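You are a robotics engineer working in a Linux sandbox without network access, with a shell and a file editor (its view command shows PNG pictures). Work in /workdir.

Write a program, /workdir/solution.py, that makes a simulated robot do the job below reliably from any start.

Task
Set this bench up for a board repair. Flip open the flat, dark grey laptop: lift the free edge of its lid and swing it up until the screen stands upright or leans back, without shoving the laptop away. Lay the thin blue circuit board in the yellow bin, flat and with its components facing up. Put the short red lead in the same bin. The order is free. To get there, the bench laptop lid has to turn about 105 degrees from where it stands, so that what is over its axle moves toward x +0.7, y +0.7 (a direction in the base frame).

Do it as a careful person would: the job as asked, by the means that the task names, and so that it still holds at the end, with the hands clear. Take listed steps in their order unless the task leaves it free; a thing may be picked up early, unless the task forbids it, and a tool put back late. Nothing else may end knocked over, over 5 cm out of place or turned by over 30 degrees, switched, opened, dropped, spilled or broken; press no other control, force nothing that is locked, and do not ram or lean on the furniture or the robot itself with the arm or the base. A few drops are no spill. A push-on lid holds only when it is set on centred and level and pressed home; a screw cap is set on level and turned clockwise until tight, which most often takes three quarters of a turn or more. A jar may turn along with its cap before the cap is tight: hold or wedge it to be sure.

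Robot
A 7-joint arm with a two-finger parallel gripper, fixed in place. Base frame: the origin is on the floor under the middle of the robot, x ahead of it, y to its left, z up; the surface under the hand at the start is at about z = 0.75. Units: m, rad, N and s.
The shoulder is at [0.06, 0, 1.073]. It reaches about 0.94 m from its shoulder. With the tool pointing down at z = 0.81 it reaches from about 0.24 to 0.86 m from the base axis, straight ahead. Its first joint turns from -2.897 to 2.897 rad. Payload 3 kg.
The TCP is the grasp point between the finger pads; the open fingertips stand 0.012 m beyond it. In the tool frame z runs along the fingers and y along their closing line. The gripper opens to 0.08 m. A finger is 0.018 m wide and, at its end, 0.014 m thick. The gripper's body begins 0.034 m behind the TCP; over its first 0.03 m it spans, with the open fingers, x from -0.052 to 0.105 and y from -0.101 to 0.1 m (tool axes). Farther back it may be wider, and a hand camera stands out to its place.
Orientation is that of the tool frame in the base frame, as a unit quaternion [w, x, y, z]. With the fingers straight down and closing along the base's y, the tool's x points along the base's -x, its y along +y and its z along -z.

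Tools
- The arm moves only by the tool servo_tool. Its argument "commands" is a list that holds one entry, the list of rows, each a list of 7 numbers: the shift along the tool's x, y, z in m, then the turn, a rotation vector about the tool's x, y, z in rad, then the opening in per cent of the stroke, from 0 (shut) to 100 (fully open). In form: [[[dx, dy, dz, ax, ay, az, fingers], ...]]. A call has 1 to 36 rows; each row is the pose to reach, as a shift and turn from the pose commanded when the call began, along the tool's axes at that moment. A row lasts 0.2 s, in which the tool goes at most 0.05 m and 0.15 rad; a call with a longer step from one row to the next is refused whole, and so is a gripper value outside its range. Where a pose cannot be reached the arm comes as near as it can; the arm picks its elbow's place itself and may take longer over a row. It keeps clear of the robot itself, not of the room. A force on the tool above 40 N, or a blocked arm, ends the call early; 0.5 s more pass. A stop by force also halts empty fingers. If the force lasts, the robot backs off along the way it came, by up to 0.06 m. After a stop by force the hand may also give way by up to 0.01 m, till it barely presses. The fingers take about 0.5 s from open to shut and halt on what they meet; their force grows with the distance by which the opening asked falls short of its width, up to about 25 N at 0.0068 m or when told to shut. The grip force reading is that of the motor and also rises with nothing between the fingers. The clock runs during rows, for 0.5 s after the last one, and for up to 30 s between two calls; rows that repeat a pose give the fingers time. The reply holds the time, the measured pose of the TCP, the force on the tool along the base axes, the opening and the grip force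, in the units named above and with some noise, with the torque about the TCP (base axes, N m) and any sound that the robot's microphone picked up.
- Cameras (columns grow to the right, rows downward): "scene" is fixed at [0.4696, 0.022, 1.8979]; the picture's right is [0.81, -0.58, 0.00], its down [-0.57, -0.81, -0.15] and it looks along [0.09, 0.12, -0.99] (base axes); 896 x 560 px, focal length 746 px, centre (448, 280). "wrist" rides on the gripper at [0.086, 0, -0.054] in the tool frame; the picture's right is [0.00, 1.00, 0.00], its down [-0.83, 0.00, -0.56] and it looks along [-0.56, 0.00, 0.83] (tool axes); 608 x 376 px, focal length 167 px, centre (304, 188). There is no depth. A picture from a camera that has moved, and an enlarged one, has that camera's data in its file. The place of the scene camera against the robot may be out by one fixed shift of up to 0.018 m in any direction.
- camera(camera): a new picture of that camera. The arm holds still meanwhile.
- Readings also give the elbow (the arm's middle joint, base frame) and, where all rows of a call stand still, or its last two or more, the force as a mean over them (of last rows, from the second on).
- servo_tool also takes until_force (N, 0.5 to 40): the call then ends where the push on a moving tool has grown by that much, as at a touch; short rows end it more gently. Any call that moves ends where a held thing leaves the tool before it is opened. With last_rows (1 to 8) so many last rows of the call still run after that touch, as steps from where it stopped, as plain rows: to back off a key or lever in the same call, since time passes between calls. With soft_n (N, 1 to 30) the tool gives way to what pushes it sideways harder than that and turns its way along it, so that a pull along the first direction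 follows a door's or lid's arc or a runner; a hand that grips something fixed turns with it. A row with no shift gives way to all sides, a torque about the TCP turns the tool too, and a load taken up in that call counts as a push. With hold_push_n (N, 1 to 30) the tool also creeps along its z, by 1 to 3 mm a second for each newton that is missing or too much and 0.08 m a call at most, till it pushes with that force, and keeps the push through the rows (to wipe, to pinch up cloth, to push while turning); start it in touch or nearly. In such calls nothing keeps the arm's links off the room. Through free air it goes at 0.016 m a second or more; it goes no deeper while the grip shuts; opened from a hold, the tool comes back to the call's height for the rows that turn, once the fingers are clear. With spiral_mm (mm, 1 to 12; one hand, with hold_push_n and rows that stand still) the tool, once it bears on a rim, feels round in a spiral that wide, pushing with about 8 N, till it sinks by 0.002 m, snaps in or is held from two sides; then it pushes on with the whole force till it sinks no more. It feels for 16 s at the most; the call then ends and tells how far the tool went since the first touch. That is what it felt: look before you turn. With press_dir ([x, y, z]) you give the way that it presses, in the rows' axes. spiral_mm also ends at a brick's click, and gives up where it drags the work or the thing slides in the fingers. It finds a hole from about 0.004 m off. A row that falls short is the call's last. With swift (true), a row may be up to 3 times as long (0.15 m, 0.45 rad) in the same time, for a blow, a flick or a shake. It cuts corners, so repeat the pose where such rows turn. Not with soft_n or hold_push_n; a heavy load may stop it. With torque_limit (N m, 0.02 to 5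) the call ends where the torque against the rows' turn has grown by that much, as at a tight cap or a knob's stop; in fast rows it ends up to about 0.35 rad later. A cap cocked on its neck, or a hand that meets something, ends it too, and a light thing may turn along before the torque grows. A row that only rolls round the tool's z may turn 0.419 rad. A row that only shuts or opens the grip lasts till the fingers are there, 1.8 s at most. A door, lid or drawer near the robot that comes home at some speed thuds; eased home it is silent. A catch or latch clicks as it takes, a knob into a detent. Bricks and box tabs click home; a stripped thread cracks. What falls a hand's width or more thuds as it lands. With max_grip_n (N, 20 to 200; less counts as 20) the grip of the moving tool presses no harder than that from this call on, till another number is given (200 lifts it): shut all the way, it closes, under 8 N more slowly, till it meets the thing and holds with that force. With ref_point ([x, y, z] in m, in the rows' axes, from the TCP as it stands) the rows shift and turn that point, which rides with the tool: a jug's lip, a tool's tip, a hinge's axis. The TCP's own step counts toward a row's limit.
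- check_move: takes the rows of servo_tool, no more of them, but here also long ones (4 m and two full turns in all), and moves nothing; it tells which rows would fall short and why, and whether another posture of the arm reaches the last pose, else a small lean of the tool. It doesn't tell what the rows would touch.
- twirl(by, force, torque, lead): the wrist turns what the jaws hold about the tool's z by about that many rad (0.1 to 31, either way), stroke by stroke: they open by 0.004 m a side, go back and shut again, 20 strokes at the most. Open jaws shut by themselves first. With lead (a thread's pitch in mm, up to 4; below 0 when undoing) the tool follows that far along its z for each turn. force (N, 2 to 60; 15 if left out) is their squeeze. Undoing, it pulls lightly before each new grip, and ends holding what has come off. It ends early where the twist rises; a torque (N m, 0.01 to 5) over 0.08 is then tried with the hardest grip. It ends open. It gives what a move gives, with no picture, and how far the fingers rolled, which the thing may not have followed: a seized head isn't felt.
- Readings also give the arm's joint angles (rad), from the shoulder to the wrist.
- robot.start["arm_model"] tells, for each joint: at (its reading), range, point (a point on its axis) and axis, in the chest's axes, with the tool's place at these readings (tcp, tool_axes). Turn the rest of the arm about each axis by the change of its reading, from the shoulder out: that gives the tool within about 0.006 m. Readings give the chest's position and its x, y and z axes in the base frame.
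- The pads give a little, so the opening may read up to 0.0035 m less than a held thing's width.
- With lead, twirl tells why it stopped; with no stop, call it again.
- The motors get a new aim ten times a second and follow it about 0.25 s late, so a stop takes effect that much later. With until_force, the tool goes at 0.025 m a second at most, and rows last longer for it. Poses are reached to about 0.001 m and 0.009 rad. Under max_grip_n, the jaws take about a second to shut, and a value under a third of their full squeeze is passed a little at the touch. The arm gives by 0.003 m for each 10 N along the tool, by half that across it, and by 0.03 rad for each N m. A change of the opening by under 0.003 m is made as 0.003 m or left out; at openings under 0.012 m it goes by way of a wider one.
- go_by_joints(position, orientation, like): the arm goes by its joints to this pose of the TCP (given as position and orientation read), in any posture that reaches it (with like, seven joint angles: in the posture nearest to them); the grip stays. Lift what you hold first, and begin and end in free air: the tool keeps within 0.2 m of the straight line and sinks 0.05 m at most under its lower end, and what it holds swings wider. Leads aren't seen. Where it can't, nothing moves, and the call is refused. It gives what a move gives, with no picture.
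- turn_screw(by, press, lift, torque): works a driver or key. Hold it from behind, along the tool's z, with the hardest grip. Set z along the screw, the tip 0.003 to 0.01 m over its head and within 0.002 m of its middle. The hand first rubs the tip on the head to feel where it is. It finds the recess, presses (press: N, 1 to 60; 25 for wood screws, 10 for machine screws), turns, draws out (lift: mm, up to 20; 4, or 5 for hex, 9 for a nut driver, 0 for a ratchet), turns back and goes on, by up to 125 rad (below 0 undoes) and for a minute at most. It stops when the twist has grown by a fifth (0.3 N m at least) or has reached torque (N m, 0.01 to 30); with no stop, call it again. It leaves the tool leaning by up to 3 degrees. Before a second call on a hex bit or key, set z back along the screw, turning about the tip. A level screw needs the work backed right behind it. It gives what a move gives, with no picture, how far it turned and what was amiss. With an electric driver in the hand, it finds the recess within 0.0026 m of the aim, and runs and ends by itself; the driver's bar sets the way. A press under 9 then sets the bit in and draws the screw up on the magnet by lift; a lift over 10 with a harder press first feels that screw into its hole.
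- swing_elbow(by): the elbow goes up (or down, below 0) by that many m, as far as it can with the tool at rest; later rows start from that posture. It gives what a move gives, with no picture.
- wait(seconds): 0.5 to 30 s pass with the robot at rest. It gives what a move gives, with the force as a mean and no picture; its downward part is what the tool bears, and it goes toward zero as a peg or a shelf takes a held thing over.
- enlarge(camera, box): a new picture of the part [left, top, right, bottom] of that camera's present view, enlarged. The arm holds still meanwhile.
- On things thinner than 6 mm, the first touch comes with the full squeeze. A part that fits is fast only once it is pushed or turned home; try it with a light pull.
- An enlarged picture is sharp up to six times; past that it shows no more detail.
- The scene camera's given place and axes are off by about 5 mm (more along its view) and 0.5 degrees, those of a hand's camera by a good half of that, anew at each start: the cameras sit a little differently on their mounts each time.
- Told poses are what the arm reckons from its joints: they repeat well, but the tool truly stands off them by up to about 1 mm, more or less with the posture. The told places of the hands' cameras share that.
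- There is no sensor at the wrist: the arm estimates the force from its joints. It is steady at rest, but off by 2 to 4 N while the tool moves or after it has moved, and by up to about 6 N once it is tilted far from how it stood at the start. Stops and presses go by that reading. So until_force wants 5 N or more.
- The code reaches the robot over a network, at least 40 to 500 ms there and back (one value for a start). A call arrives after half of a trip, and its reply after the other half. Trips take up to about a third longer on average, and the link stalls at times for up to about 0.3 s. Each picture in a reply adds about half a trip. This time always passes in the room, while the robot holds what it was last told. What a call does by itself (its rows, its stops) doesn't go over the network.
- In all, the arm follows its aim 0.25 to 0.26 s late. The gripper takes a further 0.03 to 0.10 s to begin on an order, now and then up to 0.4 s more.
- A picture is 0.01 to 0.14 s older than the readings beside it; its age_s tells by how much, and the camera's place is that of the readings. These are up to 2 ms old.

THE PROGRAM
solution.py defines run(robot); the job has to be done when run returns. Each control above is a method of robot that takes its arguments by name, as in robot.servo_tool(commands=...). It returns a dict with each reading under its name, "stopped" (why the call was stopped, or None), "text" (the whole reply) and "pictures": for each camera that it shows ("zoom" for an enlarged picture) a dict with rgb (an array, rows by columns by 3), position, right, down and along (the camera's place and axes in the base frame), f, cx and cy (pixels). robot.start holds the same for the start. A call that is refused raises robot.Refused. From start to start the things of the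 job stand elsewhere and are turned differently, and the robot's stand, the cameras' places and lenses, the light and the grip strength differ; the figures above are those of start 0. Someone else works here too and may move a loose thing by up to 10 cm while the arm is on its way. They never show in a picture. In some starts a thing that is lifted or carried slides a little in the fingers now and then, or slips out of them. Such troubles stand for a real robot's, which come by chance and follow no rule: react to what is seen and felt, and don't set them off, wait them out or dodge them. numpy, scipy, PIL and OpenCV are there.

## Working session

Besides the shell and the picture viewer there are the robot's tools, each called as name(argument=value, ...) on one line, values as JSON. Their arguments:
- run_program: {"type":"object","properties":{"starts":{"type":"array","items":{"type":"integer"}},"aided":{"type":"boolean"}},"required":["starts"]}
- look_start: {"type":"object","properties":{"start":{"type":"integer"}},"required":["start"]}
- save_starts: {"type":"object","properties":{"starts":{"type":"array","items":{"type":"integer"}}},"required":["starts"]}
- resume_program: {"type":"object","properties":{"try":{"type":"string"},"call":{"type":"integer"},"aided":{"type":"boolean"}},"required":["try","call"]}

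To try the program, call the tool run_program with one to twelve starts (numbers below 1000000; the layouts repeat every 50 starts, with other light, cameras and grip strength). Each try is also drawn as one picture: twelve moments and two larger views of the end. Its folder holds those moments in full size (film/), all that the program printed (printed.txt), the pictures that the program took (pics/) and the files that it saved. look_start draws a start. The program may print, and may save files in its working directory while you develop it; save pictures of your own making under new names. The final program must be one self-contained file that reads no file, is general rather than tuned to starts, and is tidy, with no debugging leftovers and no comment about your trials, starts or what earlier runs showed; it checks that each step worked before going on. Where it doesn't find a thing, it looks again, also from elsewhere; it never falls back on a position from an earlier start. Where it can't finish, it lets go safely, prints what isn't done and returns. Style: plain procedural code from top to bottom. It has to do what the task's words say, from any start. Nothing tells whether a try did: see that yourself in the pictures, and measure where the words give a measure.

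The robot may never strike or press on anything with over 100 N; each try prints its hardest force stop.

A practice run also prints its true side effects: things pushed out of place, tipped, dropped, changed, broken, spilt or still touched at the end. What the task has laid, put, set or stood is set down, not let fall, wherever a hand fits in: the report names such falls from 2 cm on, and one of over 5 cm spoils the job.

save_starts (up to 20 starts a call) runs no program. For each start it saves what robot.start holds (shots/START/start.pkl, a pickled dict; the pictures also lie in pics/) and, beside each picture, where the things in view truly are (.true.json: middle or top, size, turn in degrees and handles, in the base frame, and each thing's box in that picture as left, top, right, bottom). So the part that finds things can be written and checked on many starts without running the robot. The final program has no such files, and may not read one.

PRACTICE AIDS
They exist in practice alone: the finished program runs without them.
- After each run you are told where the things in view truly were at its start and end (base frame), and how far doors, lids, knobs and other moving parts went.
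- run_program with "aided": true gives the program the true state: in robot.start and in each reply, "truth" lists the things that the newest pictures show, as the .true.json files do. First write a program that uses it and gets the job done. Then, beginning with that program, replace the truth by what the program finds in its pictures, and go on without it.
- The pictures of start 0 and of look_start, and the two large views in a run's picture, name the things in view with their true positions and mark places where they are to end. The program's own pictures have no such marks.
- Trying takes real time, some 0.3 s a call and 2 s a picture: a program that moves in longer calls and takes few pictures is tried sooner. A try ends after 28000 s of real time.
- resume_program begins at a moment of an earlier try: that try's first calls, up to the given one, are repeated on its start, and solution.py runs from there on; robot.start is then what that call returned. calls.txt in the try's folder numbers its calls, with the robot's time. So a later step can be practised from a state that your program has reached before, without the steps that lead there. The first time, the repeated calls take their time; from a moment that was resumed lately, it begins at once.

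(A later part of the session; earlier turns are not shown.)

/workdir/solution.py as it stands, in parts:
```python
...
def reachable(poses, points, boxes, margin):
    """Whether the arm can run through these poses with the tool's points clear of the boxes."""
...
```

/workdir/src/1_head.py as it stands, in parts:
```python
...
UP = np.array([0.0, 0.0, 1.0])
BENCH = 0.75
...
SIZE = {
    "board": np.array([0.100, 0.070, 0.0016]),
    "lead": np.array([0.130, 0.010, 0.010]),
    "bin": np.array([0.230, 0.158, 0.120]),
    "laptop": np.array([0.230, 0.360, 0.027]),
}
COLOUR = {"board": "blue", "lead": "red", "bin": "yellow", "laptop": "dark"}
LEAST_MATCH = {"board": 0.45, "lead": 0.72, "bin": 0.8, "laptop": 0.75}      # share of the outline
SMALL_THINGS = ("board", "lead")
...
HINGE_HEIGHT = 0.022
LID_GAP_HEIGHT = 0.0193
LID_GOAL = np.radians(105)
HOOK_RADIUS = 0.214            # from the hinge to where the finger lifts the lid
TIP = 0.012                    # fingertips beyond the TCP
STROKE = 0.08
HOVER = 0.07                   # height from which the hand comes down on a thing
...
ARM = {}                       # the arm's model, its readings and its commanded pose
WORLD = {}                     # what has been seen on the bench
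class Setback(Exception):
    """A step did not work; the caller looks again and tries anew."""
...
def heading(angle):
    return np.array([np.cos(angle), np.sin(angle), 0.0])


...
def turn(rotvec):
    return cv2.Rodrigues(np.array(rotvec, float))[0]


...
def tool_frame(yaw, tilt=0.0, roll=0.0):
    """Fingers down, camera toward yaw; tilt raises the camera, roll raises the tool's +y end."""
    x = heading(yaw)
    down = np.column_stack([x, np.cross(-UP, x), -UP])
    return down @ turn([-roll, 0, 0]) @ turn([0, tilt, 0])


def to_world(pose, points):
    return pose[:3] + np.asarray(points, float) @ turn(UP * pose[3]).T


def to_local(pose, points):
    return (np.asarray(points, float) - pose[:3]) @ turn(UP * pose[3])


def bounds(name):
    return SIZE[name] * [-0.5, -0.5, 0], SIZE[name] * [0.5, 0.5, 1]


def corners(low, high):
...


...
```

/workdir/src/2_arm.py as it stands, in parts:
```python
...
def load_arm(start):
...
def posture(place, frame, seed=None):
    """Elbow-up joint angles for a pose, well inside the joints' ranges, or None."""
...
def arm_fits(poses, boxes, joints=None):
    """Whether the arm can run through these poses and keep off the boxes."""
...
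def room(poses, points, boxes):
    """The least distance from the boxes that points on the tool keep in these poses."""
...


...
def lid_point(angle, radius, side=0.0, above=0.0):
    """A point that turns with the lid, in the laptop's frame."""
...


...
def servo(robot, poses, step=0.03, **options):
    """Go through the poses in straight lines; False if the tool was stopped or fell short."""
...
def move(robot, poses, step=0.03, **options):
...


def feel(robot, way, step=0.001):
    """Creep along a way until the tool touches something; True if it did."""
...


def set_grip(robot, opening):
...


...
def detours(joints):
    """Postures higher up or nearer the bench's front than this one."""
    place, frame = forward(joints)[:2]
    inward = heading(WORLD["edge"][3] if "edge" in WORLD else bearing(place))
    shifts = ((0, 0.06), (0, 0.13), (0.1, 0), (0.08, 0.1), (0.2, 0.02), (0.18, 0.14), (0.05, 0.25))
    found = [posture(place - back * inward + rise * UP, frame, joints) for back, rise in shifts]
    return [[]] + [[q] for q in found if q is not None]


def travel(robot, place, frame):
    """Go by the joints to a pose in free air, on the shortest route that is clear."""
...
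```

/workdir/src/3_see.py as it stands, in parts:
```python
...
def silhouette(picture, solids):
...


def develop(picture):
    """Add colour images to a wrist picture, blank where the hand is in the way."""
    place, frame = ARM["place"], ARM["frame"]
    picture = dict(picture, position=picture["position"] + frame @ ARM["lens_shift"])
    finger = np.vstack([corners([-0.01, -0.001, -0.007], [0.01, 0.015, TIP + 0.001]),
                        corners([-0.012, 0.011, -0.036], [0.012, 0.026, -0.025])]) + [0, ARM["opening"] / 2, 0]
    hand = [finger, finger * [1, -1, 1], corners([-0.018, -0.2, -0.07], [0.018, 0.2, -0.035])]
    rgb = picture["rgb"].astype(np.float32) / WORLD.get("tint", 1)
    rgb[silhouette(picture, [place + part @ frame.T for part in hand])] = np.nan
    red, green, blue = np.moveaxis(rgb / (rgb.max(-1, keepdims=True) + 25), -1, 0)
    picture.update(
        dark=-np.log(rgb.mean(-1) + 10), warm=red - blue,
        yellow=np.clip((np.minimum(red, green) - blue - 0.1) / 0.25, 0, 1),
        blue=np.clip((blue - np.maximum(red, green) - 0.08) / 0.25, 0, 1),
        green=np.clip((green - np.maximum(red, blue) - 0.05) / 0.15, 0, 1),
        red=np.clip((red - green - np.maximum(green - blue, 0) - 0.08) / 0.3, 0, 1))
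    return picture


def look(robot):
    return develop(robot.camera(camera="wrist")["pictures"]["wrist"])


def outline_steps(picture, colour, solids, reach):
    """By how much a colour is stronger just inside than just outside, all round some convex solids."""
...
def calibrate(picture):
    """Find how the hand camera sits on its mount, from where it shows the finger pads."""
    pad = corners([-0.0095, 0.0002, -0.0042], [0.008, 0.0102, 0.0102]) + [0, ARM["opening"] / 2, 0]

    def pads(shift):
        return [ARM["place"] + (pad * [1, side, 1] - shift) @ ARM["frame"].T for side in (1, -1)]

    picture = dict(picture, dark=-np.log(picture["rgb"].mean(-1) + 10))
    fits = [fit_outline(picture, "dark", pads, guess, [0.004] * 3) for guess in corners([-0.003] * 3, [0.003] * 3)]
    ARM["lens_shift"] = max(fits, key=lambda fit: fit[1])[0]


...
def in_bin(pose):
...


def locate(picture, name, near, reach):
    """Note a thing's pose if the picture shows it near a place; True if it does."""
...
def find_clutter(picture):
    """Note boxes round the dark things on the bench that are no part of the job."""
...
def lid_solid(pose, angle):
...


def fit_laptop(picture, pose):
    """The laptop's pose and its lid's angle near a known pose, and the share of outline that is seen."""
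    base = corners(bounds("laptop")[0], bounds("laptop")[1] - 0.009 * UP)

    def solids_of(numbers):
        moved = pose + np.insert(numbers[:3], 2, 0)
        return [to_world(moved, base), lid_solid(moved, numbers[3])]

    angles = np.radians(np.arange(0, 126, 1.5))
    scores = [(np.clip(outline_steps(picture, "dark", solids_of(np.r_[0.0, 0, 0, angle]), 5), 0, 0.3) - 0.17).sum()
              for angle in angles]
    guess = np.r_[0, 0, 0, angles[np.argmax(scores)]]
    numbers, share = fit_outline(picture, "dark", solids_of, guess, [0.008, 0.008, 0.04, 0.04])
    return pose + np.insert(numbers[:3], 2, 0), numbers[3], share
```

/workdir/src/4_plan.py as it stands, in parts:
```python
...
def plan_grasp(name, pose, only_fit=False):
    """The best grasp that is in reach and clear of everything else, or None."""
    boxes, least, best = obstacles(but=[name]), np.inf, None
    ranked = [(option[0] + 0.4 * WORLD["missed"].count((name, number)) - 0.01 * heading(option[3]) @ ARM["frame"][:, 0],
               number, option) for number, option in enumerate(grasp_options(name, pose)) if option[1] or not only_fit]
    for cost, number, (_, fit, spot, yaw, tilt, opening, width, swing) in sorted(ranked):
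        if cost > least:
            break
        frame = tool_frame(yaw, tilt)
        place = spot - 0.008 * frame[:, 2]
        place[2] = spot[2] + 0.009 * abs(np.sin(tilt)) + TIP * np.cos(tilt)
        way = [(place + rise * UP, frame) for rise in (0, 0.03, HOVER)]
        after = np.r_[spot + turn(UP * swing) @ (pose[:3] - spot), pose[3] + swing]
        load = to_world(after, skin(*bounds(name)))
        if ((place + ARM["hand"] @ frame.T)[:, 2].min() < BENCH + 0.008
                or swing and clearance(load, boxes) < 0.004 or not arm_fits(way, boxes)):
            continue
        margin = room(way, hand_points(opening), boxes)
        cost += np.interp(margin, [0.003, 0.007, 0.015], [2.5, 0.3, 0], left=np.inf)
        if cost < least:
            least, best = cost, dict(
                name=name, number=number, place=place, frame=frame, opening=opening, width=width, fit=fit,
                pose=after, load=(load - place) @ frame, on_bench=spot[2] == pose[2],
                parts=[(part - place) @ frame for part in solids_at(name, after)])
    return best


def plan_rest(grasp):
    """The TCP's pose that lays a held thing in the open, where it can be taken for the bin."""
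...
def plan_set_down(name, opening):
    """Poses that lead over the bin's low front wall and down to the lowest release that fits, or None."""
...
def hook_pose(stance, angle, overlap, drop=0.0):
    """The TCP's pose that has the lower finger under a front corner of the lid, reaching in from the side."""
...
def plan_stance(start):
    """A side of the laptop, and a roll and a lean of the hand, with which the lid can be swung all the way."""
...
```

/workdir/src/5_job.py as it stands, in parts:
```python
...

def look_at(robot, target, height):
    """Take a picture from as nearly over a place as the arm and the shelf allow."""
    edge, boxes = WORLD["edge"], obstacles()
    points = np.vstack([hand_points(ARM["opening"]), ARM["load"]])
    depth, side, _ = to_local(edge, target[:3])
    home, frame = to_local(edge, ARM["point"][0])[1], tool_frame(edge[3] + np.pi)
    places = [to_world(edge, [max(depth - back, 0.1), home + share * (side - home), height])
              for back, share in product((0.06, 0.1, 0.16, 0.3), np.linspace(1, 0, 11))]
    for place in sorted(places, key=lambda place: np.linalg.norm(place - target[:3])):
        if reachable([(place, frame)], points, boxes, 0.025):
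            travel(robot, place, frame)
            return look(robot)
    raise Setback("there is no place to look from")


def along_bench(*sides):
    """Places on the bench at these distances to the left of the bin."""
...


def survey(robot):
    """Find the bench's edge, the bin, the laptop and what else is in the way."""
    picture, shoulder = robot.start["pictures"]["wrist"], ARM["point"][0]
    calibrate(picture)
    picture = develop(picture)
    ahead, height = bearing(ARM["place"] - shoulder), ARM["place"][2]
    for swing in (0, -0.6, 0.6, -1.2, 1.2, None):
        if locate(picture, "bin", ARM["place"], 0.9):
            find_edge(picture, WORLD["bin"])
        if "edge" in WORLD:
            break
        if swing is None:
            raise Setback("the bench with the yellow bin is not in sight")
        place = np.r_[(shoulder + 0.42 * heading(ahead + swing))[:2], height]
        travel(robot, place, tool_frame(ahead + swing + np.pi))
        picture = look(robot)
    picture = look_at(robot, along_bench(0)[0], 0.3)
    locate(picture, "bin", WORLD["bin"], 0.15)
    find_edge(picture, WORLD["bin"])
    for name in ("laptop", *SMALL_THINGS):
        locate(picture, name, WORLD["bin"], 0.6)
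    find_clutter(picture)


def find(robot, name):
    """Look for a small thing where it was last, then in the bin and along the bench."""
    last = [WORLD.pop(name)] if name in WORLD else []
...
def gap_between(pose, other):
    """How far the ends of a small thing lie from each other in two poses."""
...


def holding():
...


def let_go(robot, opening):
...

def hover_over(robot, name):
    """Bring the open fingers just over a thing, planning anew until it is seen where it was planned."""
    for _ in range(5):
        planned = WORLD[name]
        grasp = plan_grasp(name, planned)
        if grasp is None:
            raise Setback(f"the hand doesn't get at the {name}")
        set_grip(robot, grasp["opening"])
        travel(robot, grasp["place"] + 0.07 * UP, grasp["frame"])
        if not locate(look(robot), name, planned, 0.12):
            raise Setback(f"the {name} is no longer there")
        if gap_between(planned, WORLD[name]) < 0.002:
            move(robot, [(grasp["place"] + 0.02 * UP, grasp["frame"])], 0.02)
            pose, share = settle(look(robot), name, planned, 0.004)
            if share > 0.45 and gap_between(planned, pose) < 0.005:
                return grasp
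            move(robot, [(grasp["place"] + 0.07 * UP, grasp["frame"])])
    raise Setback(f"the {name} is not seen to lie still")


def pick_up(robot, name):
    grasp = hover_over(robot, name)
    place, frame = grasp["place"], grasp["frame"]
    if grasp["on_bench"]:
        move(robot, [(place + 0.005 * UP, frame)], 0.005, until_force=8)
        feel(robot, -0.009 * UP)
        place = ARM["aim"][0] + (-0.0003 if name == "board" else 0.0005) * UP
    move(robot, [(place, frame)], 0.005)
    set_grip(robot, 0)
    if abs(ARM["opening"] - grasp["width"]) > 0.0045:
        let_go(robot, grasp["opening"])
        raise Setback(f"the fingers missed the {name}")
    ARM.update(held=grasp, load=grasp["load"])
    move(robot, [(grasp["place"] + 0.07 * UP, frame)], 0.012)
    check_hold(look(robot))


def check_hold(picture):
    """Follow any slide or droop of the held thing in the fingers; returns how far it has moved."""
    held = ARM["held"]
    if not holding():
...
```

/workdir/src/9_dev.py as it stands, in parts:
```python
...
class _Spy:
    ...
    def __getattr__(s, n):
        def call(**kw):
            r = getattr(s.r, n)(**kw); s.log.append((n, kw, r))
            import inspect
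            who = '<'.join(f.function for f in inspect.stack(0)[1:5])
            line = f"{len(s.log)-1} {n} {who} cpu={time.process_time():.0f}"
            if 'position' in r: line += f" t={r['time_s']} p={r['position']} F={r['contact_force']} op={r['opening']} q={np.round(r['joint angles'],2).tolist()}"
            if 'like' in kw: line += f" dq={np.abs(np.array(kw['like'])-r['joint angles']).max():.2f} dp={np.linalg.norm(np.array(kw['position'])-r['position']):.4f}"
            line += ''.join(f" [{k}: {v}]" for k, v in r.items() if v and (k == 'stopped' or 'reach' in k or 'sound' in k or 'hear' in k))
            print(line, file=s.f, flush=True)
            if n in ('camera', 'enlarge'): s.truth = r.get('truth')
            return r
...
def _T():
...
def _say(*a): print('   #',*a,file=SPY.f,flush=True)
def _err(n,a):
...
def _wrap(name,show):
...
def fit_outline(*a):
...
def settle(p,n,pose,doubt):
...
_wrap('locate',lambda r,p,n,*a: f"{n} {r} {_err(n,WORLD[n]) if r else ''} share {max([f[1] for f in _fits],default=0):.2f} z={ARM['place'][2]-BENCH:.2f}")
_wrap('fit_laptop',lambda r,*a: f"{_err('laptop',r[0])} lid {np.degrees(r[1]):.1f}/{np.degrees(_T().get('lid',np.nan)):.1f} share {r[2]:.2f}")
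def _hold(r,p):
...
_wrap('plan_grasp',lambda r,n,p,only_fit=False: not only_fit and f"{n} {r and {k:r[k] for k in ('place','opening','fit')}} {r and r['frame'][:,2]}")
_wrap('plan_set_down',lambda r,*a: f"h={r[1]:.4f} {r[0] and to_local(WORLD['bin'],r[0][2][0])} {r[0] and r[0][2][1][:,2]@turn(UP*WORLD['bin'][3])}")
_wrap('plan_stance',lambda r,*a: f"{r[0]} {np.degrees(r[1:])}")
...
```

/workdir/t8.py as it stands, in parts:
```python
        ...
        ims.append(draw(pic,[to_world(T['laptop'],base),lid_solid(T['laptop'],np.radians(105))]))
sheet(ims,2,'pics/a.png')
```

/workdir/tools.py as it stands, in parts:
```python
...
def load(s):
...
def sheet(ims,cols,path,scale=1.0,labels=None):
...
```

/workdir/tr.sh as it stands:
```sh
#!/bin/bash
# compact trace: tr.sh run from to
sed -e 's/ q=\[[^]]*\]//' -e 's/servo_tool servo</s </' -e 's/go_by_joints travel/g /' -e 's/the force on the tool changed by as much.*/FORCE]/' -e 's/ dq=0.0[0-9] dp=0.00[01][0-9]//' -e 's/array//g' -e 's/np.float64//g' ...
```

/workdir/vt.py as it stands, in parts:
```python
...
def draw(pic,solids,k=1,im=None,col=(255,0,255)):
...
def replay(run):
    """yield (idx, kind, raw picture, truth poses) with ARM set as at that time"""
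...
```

```bash
cd /workdir && python3 - <<'EOF'
a=open('src/4_plan.py').read()
a=a.replace('''        frame = tool_frame(yaw, tilt)
        place = spot - 0.008 * frame[:, 2]
        place[2] = spot[2] + 0.009 * abs(np.sin(tilt)) + TIP * np.cos(tilt)
''','''        place, frame = spot + (0.009 * abs(np.sin(tilt)) + TIP * np.cos(tilt)) * UP, tool_frame(yaw, tilt)
''')
open('src/4_plan.py','w').write(a)

a=open('src/2_arm.py').read()
a=a.replace('''    """Postures higher up or nearer the bench's front than this one."""''','''    """Postures higher up or nearer the bench's front than this one; a load stays over the bench."""''')
a=a.replace('''    found = [posture(place - back * inward + rise * UP, frame, joints) for back, rise in shifts]
''','''    places = [place - back * inward + rise * UP for back, rise in shifts]
    found = [posture(p, frame, joints) for p in places if not ARM["held"] or to_local(WORLD["edge"], p)[0] > 0.06]
''')
open('src/2_arm.py','w').write(a)

a=open('src/3_see.py').read()
a=a.replace('''def develop(picture):
    """Add colour images to a wrist picture, blank where the hand is in the way."""
    place, frame = ARM["place"], ARM["frame"]
    picture = dict(picture, position=picture["position"] + frame @ ARM["lens_shift"])
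''','''def colours(rgb):
    """Images that are high where a picture has one or another colour."""
    rgb = rgb.astype(np.float32) / WORLD.get("tint", 1)
    red, green, blue = np.moveaxis(rgb / (rgb.max(-1, keepdims=True) + 25), -1, 0)
    return dict(
        dark=-np.log(rgb.mean(-1) + 10), warm=red - blue,
        yellow=np.clip((np.minimum(red, green) - blue - 0.1) / 0.25, 0, 1),
        blue=np.clip((blue - np.maximum(red, green) - 0.08) / 0.25, 0, 1),
        green=np.clip((green - np.maximum(red, blue) - 0.05) / 0.15, 0, 1),
        red=np.clip((red - green - np.maximum(green - blue, 0) - 0.08) / 0.3, 0, 1))


def develop(picture):
    """A wrist picture with its colour images, which are blank where the hand is in the way."""
    place, frame = ARM["place"], ARM["frame"]
''')
old=a[a.index('    rgb = picture["rgb"].astype(np.float32) / WORLD.get("tint", 1)'):a.index('def look(robot)')]
a=a.replace(old,'''    hidden = silhouette(picture, [place + part @ frame.T for part in hand])
    return dict(picture, position=picture["position"] + frame @ ARM["lens_shift"],
                **colours(np.where(hidden[..., None], np.nan, picture["rgb"])))


''')
a=a.replace('''    picture = dict(picture, dark=-np.log(picture["rgb"].mean(-1) + 10))
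''','''    picture = dict(picture, **colours(picture["rgb"]))
''')
old=a[a.index('def fit_laptop'):]
a=a.replace(old,'''def fit_laptop(picture):
    """Note the laptop's pose and its lid's angle if the picture shows it near its known pose; True if it does."""
    pose, base = WORLD["laptop"], corners(bounds("laptop")[0], bounds("laptop")[1] - 0.009 * UP)

    def solids_of(numbers):
        moved = pose + np.insert(numbers[:3], 2, 0)
        return [to_world(moved, base), lid_solid(moved, numbers[3])]

    guesses = np.outer(np.radians(np.arange(0, 126, 1.5)), [0, 0, 0, 1])
    scores = np.array([np.tanh(4 * outline_steps(picture, "dark", solids_of(guess), 5)).mean() for guess in guesses])
    peaks = [i for i in np.argsort(-scores) if scores[i] == scores[max(0, i - 2):i + 3].max()]
    fits = [fit_outline(picture, "dark", solids_of, guesses[i], [0.012, 0.012, 0.06, 0.04]) for i in peaks[:4]]
    numbers, share = max(fits, key=lambda fit: fit[1])
    if share > LEAST_MATCH["laptop"]:
        WORLD.update(laptop=pose + np.insert(numbers[:3], 2, 0), lid=numbers[3])
    return share > LEAST_MATCH["laptop"]
''')
open('src/3_see.py','w').write(a)

h=open('src/1_head.py').read()
h=h.replace('"laptop": 0.75}','"laptop": 0.8}')
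open('src/1_head.py','w').write(h)

a=open('src/5_job.py').read()
a=a.replace('def look_at(robot, target, height):','def look_at(robot, target, height, tilt=0.0):')
a=a.replace('tool_frame(edge[3] + np.pi)\n','tool_frame(edge[3] + np.pi, tilt)\n')
a=a.replace('''        if reachable([(place, frame)], points, boxes, 0.025):''','''        if arm_fits([(place, frame)], boxes) and room([(place, frame)], points, boxes) > 0.025:''')
a=a.replace('''    picture, shoulder = robot.start["pictures"]["wrist"], ARM["point"][0]
    calibrate(picture)
    picture = develop(picture)
''','''    picture, shoulder = look(robot), ARM["point"][0]
''')
a=a.replace('''    find_clutter(picture)


def find''','''    find_clutter(picture)
    return True


def find''')
old=a[a.index('def hover_over'):]
new='''def hover_over(robot, name):
    """Bring the open fingers just over a thing, planning anew until it is seen where it was planned."""
    for _ in range(5):
        planned = WORLD[name]
        grasp = plan_grasp(name, planned)
        if grasp is None:
            raise Setback(f"the hand doesn't get at the {name}")
        place, frame = grasp["place"], grasp["frame"]
        set_grip(robot, grasp["opening"])
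        travel(robot, place + HOVER * UP, frame)
        if not locate(look(robot), name, planned, 0.12):
            break
        if gap_between(planned, WORLD[name]) < 0.002:
            move(robot, [(place + 0.02 * UP, frame)], 0.02)
            pose, share = settle(look(robot), name, planned, 0.004)
            if share > 0.45 and gap_between(planned, pose) < 0.005:
                return grasp
            WORLD["missed"].append((name, grasp["number"]))
            break
    raise Setback(f"the {name} is not where it was seen")


def pick_up(robot, name):
    grasp = hover_over(robot, name)
    place, frame = grasp["place"], grasp["frame"]
    if grasp["on_bench"]:
        move(robot, [(place + 0.005 * UP, frame)], 0.005, until_force=8)
        feel(robot, -0.009 * UP)
        place = ARM["aim"][0] + (-0.0003 if name == "board" else 0.0005) * UP
    move(robot, [(place, frame)], 0.005)
    set_grip(robot, 0)
    if abs(ARM["opening"] - grasp["width"]) > 0.0045:
        WORLD["missed"].append((name, grasp["number"]))
        let_go(robot, grasp["opening"])
        raise Setback(f"the fingers missed the {name}")
    ARM.update(held=grasp, load=grasp["load"])
    move(robot, [(grasp["place"] + HOVER * UP, frame)], 0.012)
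    check_hold(look(robot))


def check_hold(picture):
    """Follow any slide or droop of the held thing in the fingers; returns how far it has moved."""
    held = ARM["held"]
    if not holding():
        raise Setback(f"the {held['name']} slipped out")
    if not held["fit"]:
        return 0
    pinch = np.array([0, 0, TIP - SIZE[held["name"]][2] / 2])
    along = (held["load"].mean(0) - pinch) / np.linalg.norm(held["load"].mean(0) - pinch)

    def shifted(points, change):
        return pinch + (points + change[0] * along - pinch) @ turn([0, change[1], 0]).T

    def solids_of(change):
        return [ARM["place"] + shifted(part, change) @ ARM["frame"].T for part in held["parts"]]

    picture = dict(picture, **colours(picture["rgb"]))
    change, share = fit_outline(picture, COLOUR[held["name"]], solids_of, np.zeros(2), [0.006, 0.15])
    if share < 0.5 or abs(change[0]) > 0.012 or abs(change[1]) > 0.25:
        held["fit"] = False
        return np.inf
    before, ARM["load"] = ARM["load"], shifted(held["load"], change)
    return np.linalg.norm(ARM["load"] - before, axis=1).max()


def lay_on_bench(robot):
    """Put the held thing down in the open, to take it better."""
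    held = ARM["held"]
    place, frame, rest = plan_rest(held)
    travel(robot, place + HOVER * UP, frame)
    move(robot, [(place + 0.005 * UP, frame)], 0.015)
    feel(robot, -0.006 * UP)
    let_go(robot, held["opening"])
    WORLD[held["name"]] = rest
    move(robot, [(place + HOVER * UP, frame)], 0.02)


def lay_in_bin(robot):
    """Carry the held thing over the bin's low wall and release it at the floor; False if it isn't held for that."""
    held = ARM["held"]
    name, opening = held["name"], min(STROKE, ARM["opening"] + 0.01)
    for _ in range(5):
        way = plan_set_down(name, opening) if held["fit"] else None
        if way is None:
            return False
        before, above, low = way
        travel(robot, *before)
        picture = look(robot)
        if check_hold(picture) > 0.003:
            continue
        known = WORLD["bin"]
        pose, share = settle(picture, "bin", known, 0.006)
        if share < 0.1 or gap_between(pose, known) > 0.008:
            if not locate(look_at(robot, known, 0.22), "bin", known, 0.15):
                raise Setback("the bin is not in sight")
            if gap_between(known, WORLD["bin"]) > 0.003:
                continue
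            travel(robot, *before)
        move(robot, [above], 0.02)
        if not servo(robot, [low], 0.005, until_force=7) and np.linalg.norm(ARM["place"] - low[0]) > 0.008:
            raise Setback(ARM["stopped"] or "the arm fell short in the bin")
        let_go(robot, opening)
        del WORLD[name]
        move(robot, [above], 0.015)
        move(robot, [before])
        return True
    return False


def stow(robot, name):
    """One round of work on the board or the lead; True once it is seen lying in the bin."""
    if not holding():
        let_go(robot, STROKE)
        find(robot, name)
        if in_bin(WORLD[name]):
            return True
        pick_up(robot, name)
    if not lay_in_bin(robot):
        lay_on_bench(robot)
    return False


def free_hand(robot):
    if holding():
        lay_on_bench(robot)
    return True


# ---------------------------------------------------------------- the laptop

def measure_laptop(robot):
    """Note the laptop's pose and its lid's angle, which shows best from beside it."""
    for target in along_bench(0.02, 0.55, 0.15, -0.3):
        picture = look_at(robot, target, 0.3, -0.2)
        if "laptop" in WORLD and fit_laptop(picture):
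            return
        if locate(picture, "laptop", target, 0.5) and fit_laptop(picture):
            return
    raise Setback("the laptop's lid can't be made out")


def unhook(robot, stance):
    """Take the finger off the lid and out to the side, wherever the lid has got to."""
    laptop, (place, frame) = WORLD["laptop"], ARM["aim"]
    arm = to_local(laptop, place + frame @ [0, stance[0] * STROKE / 2, TIP]) - lid_point(0, 0)
    WORLD["lid"] = np.arctan2(arm[2], -arm[0])
    off = turn(UP * laptop[3]) @ turn([0, WORLD["lid"], 0]) @ [0, 0, -np.clip(0.02 * WORLD["lid"], 0, 0.015)]
    out = stance[0] * heading(laptop[3] + np.pi / 2)
    away = 0.05 * (UP if WORLD["lid"] < 0.8 else -heading(laptop[3]))
    move(robot, [(place + shift, frame) for shift in (off, off + 0.035 * out, off + 0.04 * out + away)], 0.02)


def pry_lid(robot, stance):
    """Wedge a fingertip into the crack under the lid and lift the lid a little."""
    WORLD["pries"] += 1
    below = HINGE_HEIGHT - 0.001 - LID_GAP_HEIGHT
    place, frame = hook_pose(stance, 0, -0.008, below)
    inward = -stance[0] * heading(WORLD["laptop"][3] + np.pi / 2)
    travel(robot, place + 0.06 * UP, frame)
    if gap_between(settle(look(robot), "laptop", WORLD["laptop"], 0.01)[0], WORLD["laptop"]) > 0.007:
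        raise Setback("the laptop is not where it was seen")
    move(robot, [(place - 0.005 * UP, frame)], 0.015)
    feel(robot, -0.009 * UP)
    error = np.clip(ARM["place"][2] - place[2] + 0.0095, -0.002, 0.002) + (0.001, 0, -0.001)[WORLD["pries"] % 3]
    move(robot, [(place + error * UP, frame)] * 2)
    if feel(robot, 0.016 * inward, 0.0006):
        offset = ARM["aim"][0] + 0.0008 * inward - place
        way = [hook_pose(stance, angle, -0.008, below) for angle in np.radians([0, 0.3, 0.8, 1.6, 3, 4.5, 6, 7.5, 9, 10])]
        servo(robot, [(p + offset, f) for p, f in way])
    unhook(robot, stance)


def swing_lid(robot, stance):
    """Put a finger well under the raised lid and swing the lid up and back."""
    start = WORLD["lid"]
    overlap = np.clip((HOOK_RADIUS * start - 0.006) / 2, 0.002, 0.013)
    goal = LID_GOAL if overlap > 0.007 else np.radians(14)
    travel(robot, *hook_pose(stance, start, -0.045, -0.005))
    move(robot, [hook_pose(stance, start, -0.01, 0.004 + overlap)], 0.02)
    if servo(robot, [hook_pose(stance, start, overlap, 0.004)], 0.004, until_force=7):
        angles = np.linspace(start, goal, int((goal - start) / 0.045) + 2)
        servo(robot, [hook_pose(stance, angle, overlap) for angle in angles])
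    unhook(robot, stance)


def open_laptop(robot):
    """One round of work on the lid; True once it is seen to lean back."""
    set_grip(robot, STROKE)
    measure_laptop(robot)
    if WORLD["lid"] > LID_GOAL - np.radians(7):
        return True
    stance = plan_stance(WORLD["lid"])
    if WORLD["lid"] < 0.03:
        pry_lid(robot, stance)
    else:
        swing_lid(robot, stance)
    return False


# ---------------------------------------------------------------- the job

def back_off(robot):
    """After a setback, rise clear of whatever the hand is near."""
    if ARM["held"] is not None and not holding():
        WORLD[ARM["held"]["name"]] = np.r_[ARM["place"][:2], BENCH, 0]
        ARM.update(held=None, load=np.zeros((0, 3)))
    rise = BENCH + (0.15 if in_bin(ARM["place"]) else 0.09) - ARM["place"][2]
    if rise > 0:
        servo(robot, [(ARM["aim"][0] + rise * UP, ARM["aim"][1])], 0.015)


def persist(robot, rounds, step, *arguments):
    """Repeat a step until it reports that its result stands."""
    for _ in range(rounds):
        try:
            if step(robot, *arguments):
                return True
        except (Setback, robot.Refused) as trouble:
            print(f"Setback: {trouble}")
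            back_off(robot)
    return False


def work(robot):
    """Go through the three parts of the job; returns those that are not seen to be done."""
    parts = {"lay the board in the bin": (stow, "board"), "put the lead in the bin": (stow, "lead"),
             "open the laptop": (open_laptop,)}
    undone = list(parts)
    if "clutter" in WORLD or persist(robot, 3, survey):
        for part, step in parts.items():
            if persist(robot, 10, *step):
                undone.remove(part)
            elif not persist(robot, 3, free_hand):
                break
    return undone


def run(robot):
    WORLD.clear()
    WORLD.update(missed=[], pries=0)
    load_arm(robot.start)
    calibrate(robot.start["pictures"]["wrist"])
    work(robot)
    undone = work(robot)           # the second pass sees that it all still holds, and mends what doesn't
    if holding():
        feel(robot, (BENCH - ARM["place"][2]) * UP, 0.004)
        let_go(robot, ARM["held"]["opening"])
        back_off(robot)
    print("Not done: " + ", ".join(undone) + "." if undone else "The bench is set up.")
'''
a=a.replace(old,new)
open('src/5_job.py','w').write(a)

a=open('src/9_dev.py').read()
a=a.replace('''_wrap('fit_laptop',lambda r,*a: f"{_err('laptop',r[0])} lid {np.degrees(r[1]):.1f}/{np.degrees(_T().get('lid',np.nan)):.1f} share {r[2]:.2f}")''','''_wrap('fit_laptop',lambda r,*a: f"{r} {_err('laptop',WORLD['laptop'])} lid {np.degrees(WORLD.get('lid',np.nan)):.1f}/{np.degrees(_T().get('lid',np.nan)):.1f} shares {[(round(np.degrees(f[0][3])),round(float(f[1]),2)) for f in _fits]} at {WORLD['laptop']}")''')
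a=a.replace('''_wrap('plan_set_down',lambda r,*a: f"h={r[1]:.4f} {r[0] and to_local(WORLD['bin'],r[0][2][0])} {r[0] and r[0][2][1][:,2]@turn(UP*WORLD['bin'][3])}")''','''_wrap('plan_set_down',lambda r,*a: f"{r and to_local(WORLD['bin'],r[2][0])} {r and r[2][1][:,2]@turn(UP*WORLD['bin'][3])}")''')
a=a.replace('''            r = getattr(s.r, n)(**kw); s.log.append((n, kw, r))
''','''            try: r = getattr(s.r, n)(**kw)
            except s.Refused as e:
                _say('REFUSED', n, e, ARM['joints'], kw.get('like')); raise
            s.log.append((n, kw, r))
''')
a+='''_bo=back_off
def back_off(robot):
    import sys
    _say('SETBACK',sys.exc_info()[1]); _bo(robot)
'''
open('src/9_dev.py','w').write(a)
EOF
cat > mk.sh <<'EOF'
#!/bin/bash
cd /workdir; cat src/1_head.py src/2_arm.py src/3_see.py src/4_plan.py src/5_job.py > solution.py
if [ "$1" = dev ]; then cat src/9_dev.py >> solution.py; echo "$2" >> solution.py; fi
python3 -m py_compile solution.py; python3 -m pyflakes solution.py 2>/dev/null | head
EOF
./mk.sh dev "stow = lambda robot, name: True"; grep -n "reachable\|arm_is_clear" solution.py
```

```text
183:def forearm_is_clear(joints, boxes):
195:        if joints is None or not forearm_is_clear(joints, boxes):
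287:                and forearm_is_clear(joints, boxes) and clearance(cloud, boxes) > wanted):
```

run_program(starts=[0,2,7], aided=true)

```text
start 0: the program ran to its end; ended at 57 s after 25 calls; force stops 0; side effects: none; picture: runs/010_start0/film.png
truly, at the start (base frame, m): bench laptop lid middle [0.362, 0.373, 0.774], turned to -0.0 degrees (shut 0.0, open 125.0); motor driver board middle [0.498, 0.096, 0.756], turned 65.0 degrees; yellow parts bin 901 top [0.68, 0.281, 0.754], turned -37.0 degrees; red spliced lead middle [0.938, -0.014, 0.755], turned -139.0 degrees; bench laptop middle [0.362, 0.373, 0.759], turned -45.0 degrees; yellow parts bin middle [0.68, 0.281, 0.81], turned -37.0 degrees
truly, at the end (base frame, m): bench laptop lid middle [0.465, 0.476, 0.882], turned to 105.8 degrees (shut 0.0, open 125.0); motor driver board middle [0.498, 0.096, 0.756], turned 65.0 degrees; yellow parts bin 901 top [0.68, 0.281, 0.754], turned -37.0 degrees; red spliced lead middle [0.938, -0.014, 0.755], turned -139.0 degrees; yellow parts bin middle [0.68, 0.281, 0.81], turned -37.0 degrees; bench laptop middle [0.362, 0.371, 0.759], turned -44.0 degrees
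truly, parts that move: bench laptop lid turns from 0 (shut) to 125 (open) degrees: -0 at the start, -0 to 105.8 on the way, 105.8 at the end
The bench is set up.

start 2: the program ran to its end; ended at 49 s after 25 calls; force stops 0; side effects: none; picture: runs/010_start2/film.png
truly, at the start (base frame, m): bench laptop lid middle [0.624, 0.04, 0.774], turned to -0.0 degrees (shut 0.0, open 125.0); motor driver board middle [0.45, -0.375, 0.756], turned -6.0 degrees; yellow parts bin 901 top [0.784, -0.25, 0.754], turned -82.0 degrees; red spliced lead middle [0.75, -0.522, 0.755], turned -107.0 degrees
truly, at the end (base frame, m): bench laptop lid middle [0.77, 0.04, 0.883], turned to 104.8 degrees (shut 0.0, open 125.0); motor driver board middle [0.45, -0.375, 0.756], turned -6.0 degrees; yellow parts bin 901 top [0.784, -0.25, 0.754], turned -82.0 degrees; red spliced lead middle [0.75, -0.522, 0.755], turned -107.0 degrees; yellow parts bin middle [0.784, -0.25, 0.81], turned -82.0 degrees; bench laptop middle [0.624, 0.04, 0.759], turned -90.0 degrees
truly, parts that move: bench laptop lid turns from 0 (shut) to 125 (open) degrees: -0 at the start, -0 to 104.8 on the way, 104.8 at the end
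The bench is set up.

start 7: the program ran to its end; ended at 280 s after 163 calls; force stops 0; side effects: none; picture: runs/010_start7/film.png
truly, at the start (base frame, m): bench laptop lid middle [0.3, 0.427, 0.774], turned to -0.0 degrees (shut 0.0, open 125.0); motor driver board middle [0.58, 0.048, 0.756], turned -108.0 degrees; yellow parts bin 901 top [0.618, 0.335, 0.754], turned -37.0 degrees; red spliced lead middle [0.725, -0.004, 0.755], turned -9.0 degrees
truly, at the end (base frame, m): bench laptop lid middle [0.3, 0.427, 0.774], turned to -0.0 degrees (shut 0.0, open 125.0); motor driver board middle [0.58, 0.048, 0.756], turned -108.0 degrees; yellow parts bin 901 top [0.618, 0.335, 0.754], turned -37.0 degrees; red spliced lead middle [0.725, -0.004, 0.755], turned -9.0 degrees; heat sink middle [0.924, -0.116, 0.766], turned -49.0 degrees; heat sink middle [0.963, -0.083, 0.766], turned -54.0 degrees; heat sink middle [0.965, -0.161, 0.766], turned -50.0 degrees; yellow parts bin middle [0.618, 0.335, 0.81], turned -37.0 degrees; heat sink middle [1.005, -0.13, 0.766], turned -48.0 degrees; black antistatic tray middle [0.986, -0.146, 0.762], turned -48.0 degrees; blue parts bin middle [1.043, 0.313, 1.11], turned -44.0 degrees
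truly, parts that move: bench laptop lid turns from 0 (shut) to 125 (open) degrees: -0 at the start, -0 to -0 on the way, -0 at the end
Setback: the laptop's lid can't be made out
Setback: the laptop's lid can't be made out
Setback: the laptop's lid can't be made out
Setback: the laptop's lid can't be made out
Setback: the laptop's lid can't be made out
Setback: the laptop's lid can't be made out
Setback: the laptop's lid can't be made out
Setback: the laptop's lid can't be made out
Setback: the laptop's lid can't be made out
Setback: the laptop's lid can't be made out
Setback: the laptop's lid can't be made out
Setback: the laptop's lid can't be made out
Setback: the laptop's lid can't be made out
Setback: the laptop's lid can't be made out
Setback: the laptop's lid can't be made out
Setback: the laptop's lid can't be made out
Setback: the laptop's lid can't be made out
Setback: the laptop's lid can't be made out
Setback: the laptop's lid can't be made out
Setback: the laptop's lid can't be made out
Not done: open the laptop.
```

```bash
cd /workdir && ./tr.sh 010_start0 | cut -c1-210; ./tr.sh 010_start7 0 12 | cut -c1-210; python3 - <<'EOF'
from vt import *
ims=[]
for i,k,p,T in replay('010_start7'):
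    if k!='wrist': continue
    if i==0: calibrate(p); continue
    if i in (3,5,7,9):
        pic=develop(p); base = corners(bounds("laptop")[0], bounds("laptop")[1] - 0.009 * UP)
        ims.append(draw(pic,[to_world(T['laptop'],base),lid_solid(T['laptop'],T['lid'])]) if i!=5 else p['rgb'])
sheet(ims,2,'pics/a.png')
EOF
```

```text
   # calibrate [ 0.0019 -0.0002 -0.0005] 0.98 (0.4s)
1 camera look<survey<work
   # locate bin True err 0.7 0.3 -0.2 share 0.99 z=0.39 (1.2s)
2 g <look_at<survey t=4.7 p=[0.5443, 0.1455, 1.0499] F=[-0.2, 1.0, 0.7] op=0.0799 dq=0.11 dp=0.0005
3 camera look<look_at<survey
   # locate bin True err 1.2 0.2 -0.2 share 0.99 z=0.30 (1.1s)
   # locate laptop True err -0.7 0.1 -0.2 share 0.99 z=0.30 (0.2s)
   # locate board True err -0.7 1.6 -0.9 share 0.75 z=0.30 (0.3s)
   # locate lead True err 2.8 -2.3 -0.6 share 0.99 z=0.30 (0.7s)
   # find_clutter edge [0.4458 0.0472 0.75   0.7856] [(([ 0.168, -0.78 ]), ([ 0.36 , -0.468])), (([0.376, 0.544]), ([0.496, 0.684])), (([0.416, 0.756]), ([0.496, 0.896]))] (0.0s)
4 g <look_at<measure_laptop<open_laptop t=8.9 p=[0.5311, 0.1607, 1.0498] F=[0.4, -0.8, -0.6] op=0.0799
5 camera look<look_at<measure_laptop<open_laptop
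   # fit_laptop True err -0.8 1.9 -0.1 lid -0.7/-0.0 shares [(-1, 0.94), (20, 0.86), (13, 0.86), (49, 0.65)] at [0.3597 0.3744 0.75   0.7841] (0.5s)
   # plan_stance 1 [50. 10.] (0.4s)
6 g <pry_lid<open_laptop t=13.5 p=[0.1713, 0.4225, 0.8657] F=[-1.8, 0.1, 0.4] op=0.0799
7 camera look<pry_lid<open_laptop
   # settle laptop err -0.2 -1.8 -0.1 share 0.88 gap 3.8
8 s <move<pry_lid<open_laptop t=15.7 p=[0.1717, 0.4229, 0.8001] F=[-1.1, 0.4, 0.3] op=0.0799
9 s <feel<pry_lid<open_laptop t=18.2 p=[0.1715, 0.4232, 0.7957] F=[-1.5, -0.3, 1.2] op=0.0798 [stopped: stopped in row 9: FORCE]
10 s <move<pry_lid<open_laptop t=19.3 p=[0.1723, 0.422, 0.8045] F=[-1.9, -0.8, -0.9] op=0.0799
11 s <feel<pry_lid<open_laptop t=24.7 p=[0.1796, 0.4146, 0.8052] F=[-2.1, 0.6, -0.8] op=0.0799 [stopped: stopped in row 23: FORCE]
12 s <pry_lid<open_laptop t=27.5 p=[0.1858, 0.4205, 0.8404] F=[-4.4, 1.4, -5.4] op=0.0799
13 s <move<unhook<pry_lid t=29.6 p=[0.1585, 0.4484, 0.8883] F=[-1.4, 0.3, -0.1] op=0.0799
14 g <look_at<measure_laptop<open_laptop t=32.8 p=[0.531, 0.1601, 1.0502] F=[-0.4, -0.9, -0.8] op=0.0799
15 camera look<look_at<measure_laptop<open_laptop
   # fit_laptop True err -0.1 2.4 0.1 lid 8.8/9.5 shares [(9, 0.99), (2, 0.87), (19, 0.87), (49, 0.62)] at [0.3599 0.3743 0.75   0.7869] (0.5s)
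   # plan_stance 1 [50. 10.] (0.4s)
16 g <swing_lid<open_laptop t=37.2 p=[0.1511, 0.4542, 0.844] F=[-1.0, -1.2, -0.2] op=0.0799
17 s <move<swing_lid<open_laptop t=38.5 p=[0.1742, 0.4271, 0.823] F=[-1.4, 0.6, 0.1] op=0.0799
18 s <swing_lid<open_laptop t=40.5 p=[0.1902, 0.4108, 0.8227] F=[-1.3, 0.6, -1.4] op=0.0799
19 s <swing_lid<open_laptop t=48.5 p=[0.341, 0.568, 1.0236] F=[-3.9, -2.5, -1.3] op=0.0799
20 s <swing_lid<open_laptop t=49.8 p=[0.3591, 0.5865, 1.0201] F=[-3.1, -2.3, -2.4] op=0.0799
21 s <move<unhook<swing_lid t=51.8 p=[0.2849, 0.5695, 1.0229] F=[-0.5, 0.1, -0.1] op=0.0799
22 g <look_at<measure_laptop<open_laptop t=54.8 p=[0.5305, 0.1604, 1.05] F=[-0.6, -1.0, -0.6] op=0.0799
23 camera look<look_at<measure_laptop<open_laptop
   # fit_laptop True err -0.4 0.9 -0.0 lid 106.5/105.8 shares [(106, 0.94), (107, 0.95), (55, 0.76), (65, 0.72)] at [0.3609 0.3709 0.75   0.7993] (0.5s)
24 s <move<travel<look_at t=56.7 p=[0.5306, 0.1606, 1.0499] F=[-0.6, -1.0, -0.6] op=0.0799
25 camera look<look_at<measure_laptop<open_laptop
   # fit_laptop True err -0.1 1.2 -0.1 lid 106.2/105.8 shares [(106, 0.96), (107, 0.95), (52, 0.75), (65, 0.71)] at [0.3609 0.3713 0.75   0.7969] (0.5s)
   # calibrate [-0.0005  0.0016  0.0004] 0.93 (0.4s)
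1 camera look<survey<work
   # locate bin True err -0.5 -0.2 0.2 share 0.99 z=0.47 (1.1s)
2 g <look_at<survey t=3.8 p=[0.517, 0.2322, 1.0498] F=[0.3, 1.0, -0.9] op=0.0799
3 camera look<look_at<survey
   # locate bin True err 2.7 -0.7 0.2 share 0.99 z=0.30 (1.1s)
   # locate laptop True err 1.1 -9.2 0.1 share 0.97 z=0.30 (0.2s)
   # locate board True err 0.4 2.3 -0.0 share 0.83 z=0.30 (0.3s)
   # locate lead True err 6.2 -0.8 -0.2 share 0.94 z=0.30 (0.8s)
   # find_clutter edge [0.4267 0.1399 0.75   0.7942] [(([ 0.112, -0.756]), ([ 0.304, -0.476])), (([0.368, 0.46 ]), ([0.488, 0.584])), (([0.412, 0.652]), ([0.496, 0.82 ]))] (0.0s)
4 g <look_at<measure_laptop<open_laptop t=7.7 p=[0.5107, 0.2542, 1.05] F=[0.6, 1.1, -0.2] op=0.0799
5 camera look<look_at<measure_laptop<open_laptop
   # fit_laptop False err 1.1 -9.2 0.1 lid nan/-0.0 shares [(4, 0.58), (0, 0.57), (24, 0.33), (59, 0.33)] at [0.307  0.4209 0.75   0.7868] (0.5s)
   # locate laptop False  share 0.60 z=0.30 (0.2s)
6 g <look_at<measure_laptop<open_laptop t=11.3 p=[0.1318, 0.6256, 1.05] F=[-0.1, -0.1, -0.8] op=0.0799
7 camera look<look_at<measure_laptop<open_laptop
   # fit_laptop False err 1.1 -9.2 0.1 lid nan/-0.0 shares [(50, 0.17), (27, 0.36), (0, 0.53), (0, 0.55)] at [0.307  0.4209 0.75   0.7868] (0.5s)
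   # locate laptop False  share 0.60 z=0.30 (0.2s)
8 g <look_at<measure_laptop<open_laptop t=14.9 p=[0.4178, 0.3458, 1.0499] F=[0.9, -0.4, -0.9] op=0.0799
9 camera look<look_at<measure_laptop<open_laptop
   # fit_laptop False err 1.1 -9.2 0.1 lid nan/-0.0 shares [(-1, 0.64), (-1, 0.64), (2, 0.7), (55, 0.28)] at [0.307  0.4209 0.75   0.7868] (0.5s)
   # locate laptop False  share 0.68 z=0.30 (0.2s)
10 g <look_at<measure_laptop<open_laptop t=18.1 p=[0.7386, 0.0297, 1.05] F=[0.0, 1.6, -0.2] op=0.0799
11 camera look<look_at<measure_laptop<open_laptop
   # fit_laptop False err 1.1 -9.2 0.1 lid nan/-0.0 shares [(9, 0.21), (-8, 0.33), (25, 0.21), (21, 0.22)] at [0.307  0.4209 0.75   0.7868] (0.5s)
   # locate laptop False  share 0.49 z=0.30 (0.2s)
   # SETBACK the laptop's lid can't be made out
12 g <look_at<measure_laptop<open_laptop t=21.6 p=[0.5108, 0.2536, 1.0503] F=[-0.8, 0.3, -0.1] op=0.0799
```

View /workdir/pics/a.png

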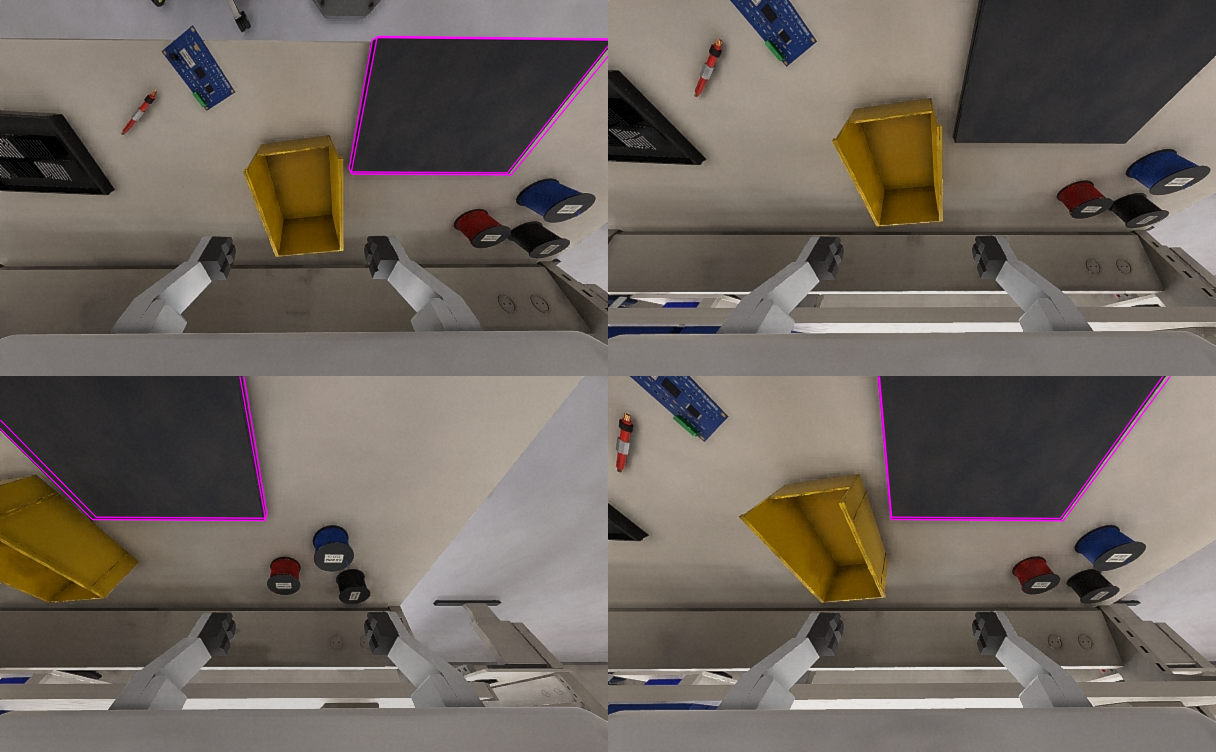

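```bash
cd /workdir && python3 - <<'EOF'
from tools import *
print([round(load(s)[0]['pictures']['wrist']['f']) for s in range(20)])
for s in range(0,20,2):
    d=load(s)[0]; p=d['pictures']['wrist']
    from scipy.spatial.transform import Rotation as R
    w,x,y,z=d['orientation']; F=R.from_quat([x,y,z,w]).as_matrix()
    print((np.array(p['position'])-d['position'])@F, np.array(p['along'])@F)
EOF
./tr.sh 010_start2 | grep "#" | cut -c1-200
```

```text
[167, 167, 167, 167, 167, 167, 167, 167, 167, 167, 167, 167, 167, 167, 167, 167, 167, 167, 167, 167]
[ 0.0847  0.0007 -0.0537] [-0.5632  0.0005  0.8264]
[ 0.0848  0.0009 -0.0537] [-0.562  -0.0011  0.8272]
[ 0.0847  0.0012 -0.0537] [-0.5631 -0.0011  0.8264]
[ 0.0849  0.0007 -0.0537] [-0.5605  0.0013  0.8281]
[ 0.0849  0.0007 -0.0536] [-0.562   0.0027  0.8272]
[ 0.0849  0.001  -0.0538] [-0.5627  0.0007  0.8267]
[ 0.0846  0.0009 -0.0536] [-0.5618  0.0007  0.8273]
[ 0.0847  0.0006 -0.0537] [-0.563  -0.0012  0.8264]
[ 0.0846  0.0012 -0.0535] [-0.5617 -0.0016  0.8275]
[ 0.0847  0.0006 -0.0536] [-0.5609 -0.0009  0.8279]
   # calibrate [-0.0015  0.0004  0.001 ] 0.85 (0.3s)
   # locate bin True err -0.6 0.0 0.8 share 0.99 z=0.44 (1.2s)
   # locate bin True err -0.0 -0.3 -0.1 share 0.99 z=0.30 (1.1s)
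   # locate laptop True err 0.0 -1.5 -0.1 share 0.95 z=0.30 (0.2s)
   # locate board True err -2.4 -0.6 -0.7 share 0.77 z=0.30 (0.3s)
   # locate lead True err 2.3 -2.1 0.3 share 0.92 z=0.30 (0.8s)
   # find_clutter edge [ 0.396  -0.2489  0.75   -0.0036] [(([ 0.228, -0.788]), ([ 0.424, -0.472])), (([0.264, 0.58 ]), ([0.356, 0.724])), (([0.392, 0.46 ]), ([0.496, 0.828]))] (0.0s)
   # fit_laptop True err -0.3 1.0 -0.4 lid -1.1/-0.0 shares [(-1, 0.88), (42, 0.81), (63, 0.74), (82, 0.64)] at [ 0.6237  0.041   0.75   -0.0063] (0.5s)
   # plan_stance -1 [50. 30.] (0.7s)
   # settle laptop err 0.2 1.1 -0.1 share 0.95 gap 0.8
   # fit_laptop True err 0.3 1.2 -0.5 lid 8.3/9.4 shares [(8, 0.94), (1, 0.73), (42, 0.69), (26, 0.7)] at [ 0.6243  0.0412  0.75   -0.0093] (0.5s)
   # plan_stance -1 [50. 30.] (0.7s)
   # fit_laptop True err -0.4 -0.4 -0.2 lid 105.3/104.8 shares [(105, 0.94), (105, 0.94), (105, 0.94), (47, 0.74)] at [ 0.6236  0.0396  0.75   -0.0042] (0.5s)
   # fit_laptop True err -0.0 -0.9 -0.1 lid 105.2/104.8 shares [(105, 0.95), (114, 0.72), (105, 0.95), (42, 0.7)] at [ 0.624   0.0391  0.75   -0.0016] (0.5s)
```

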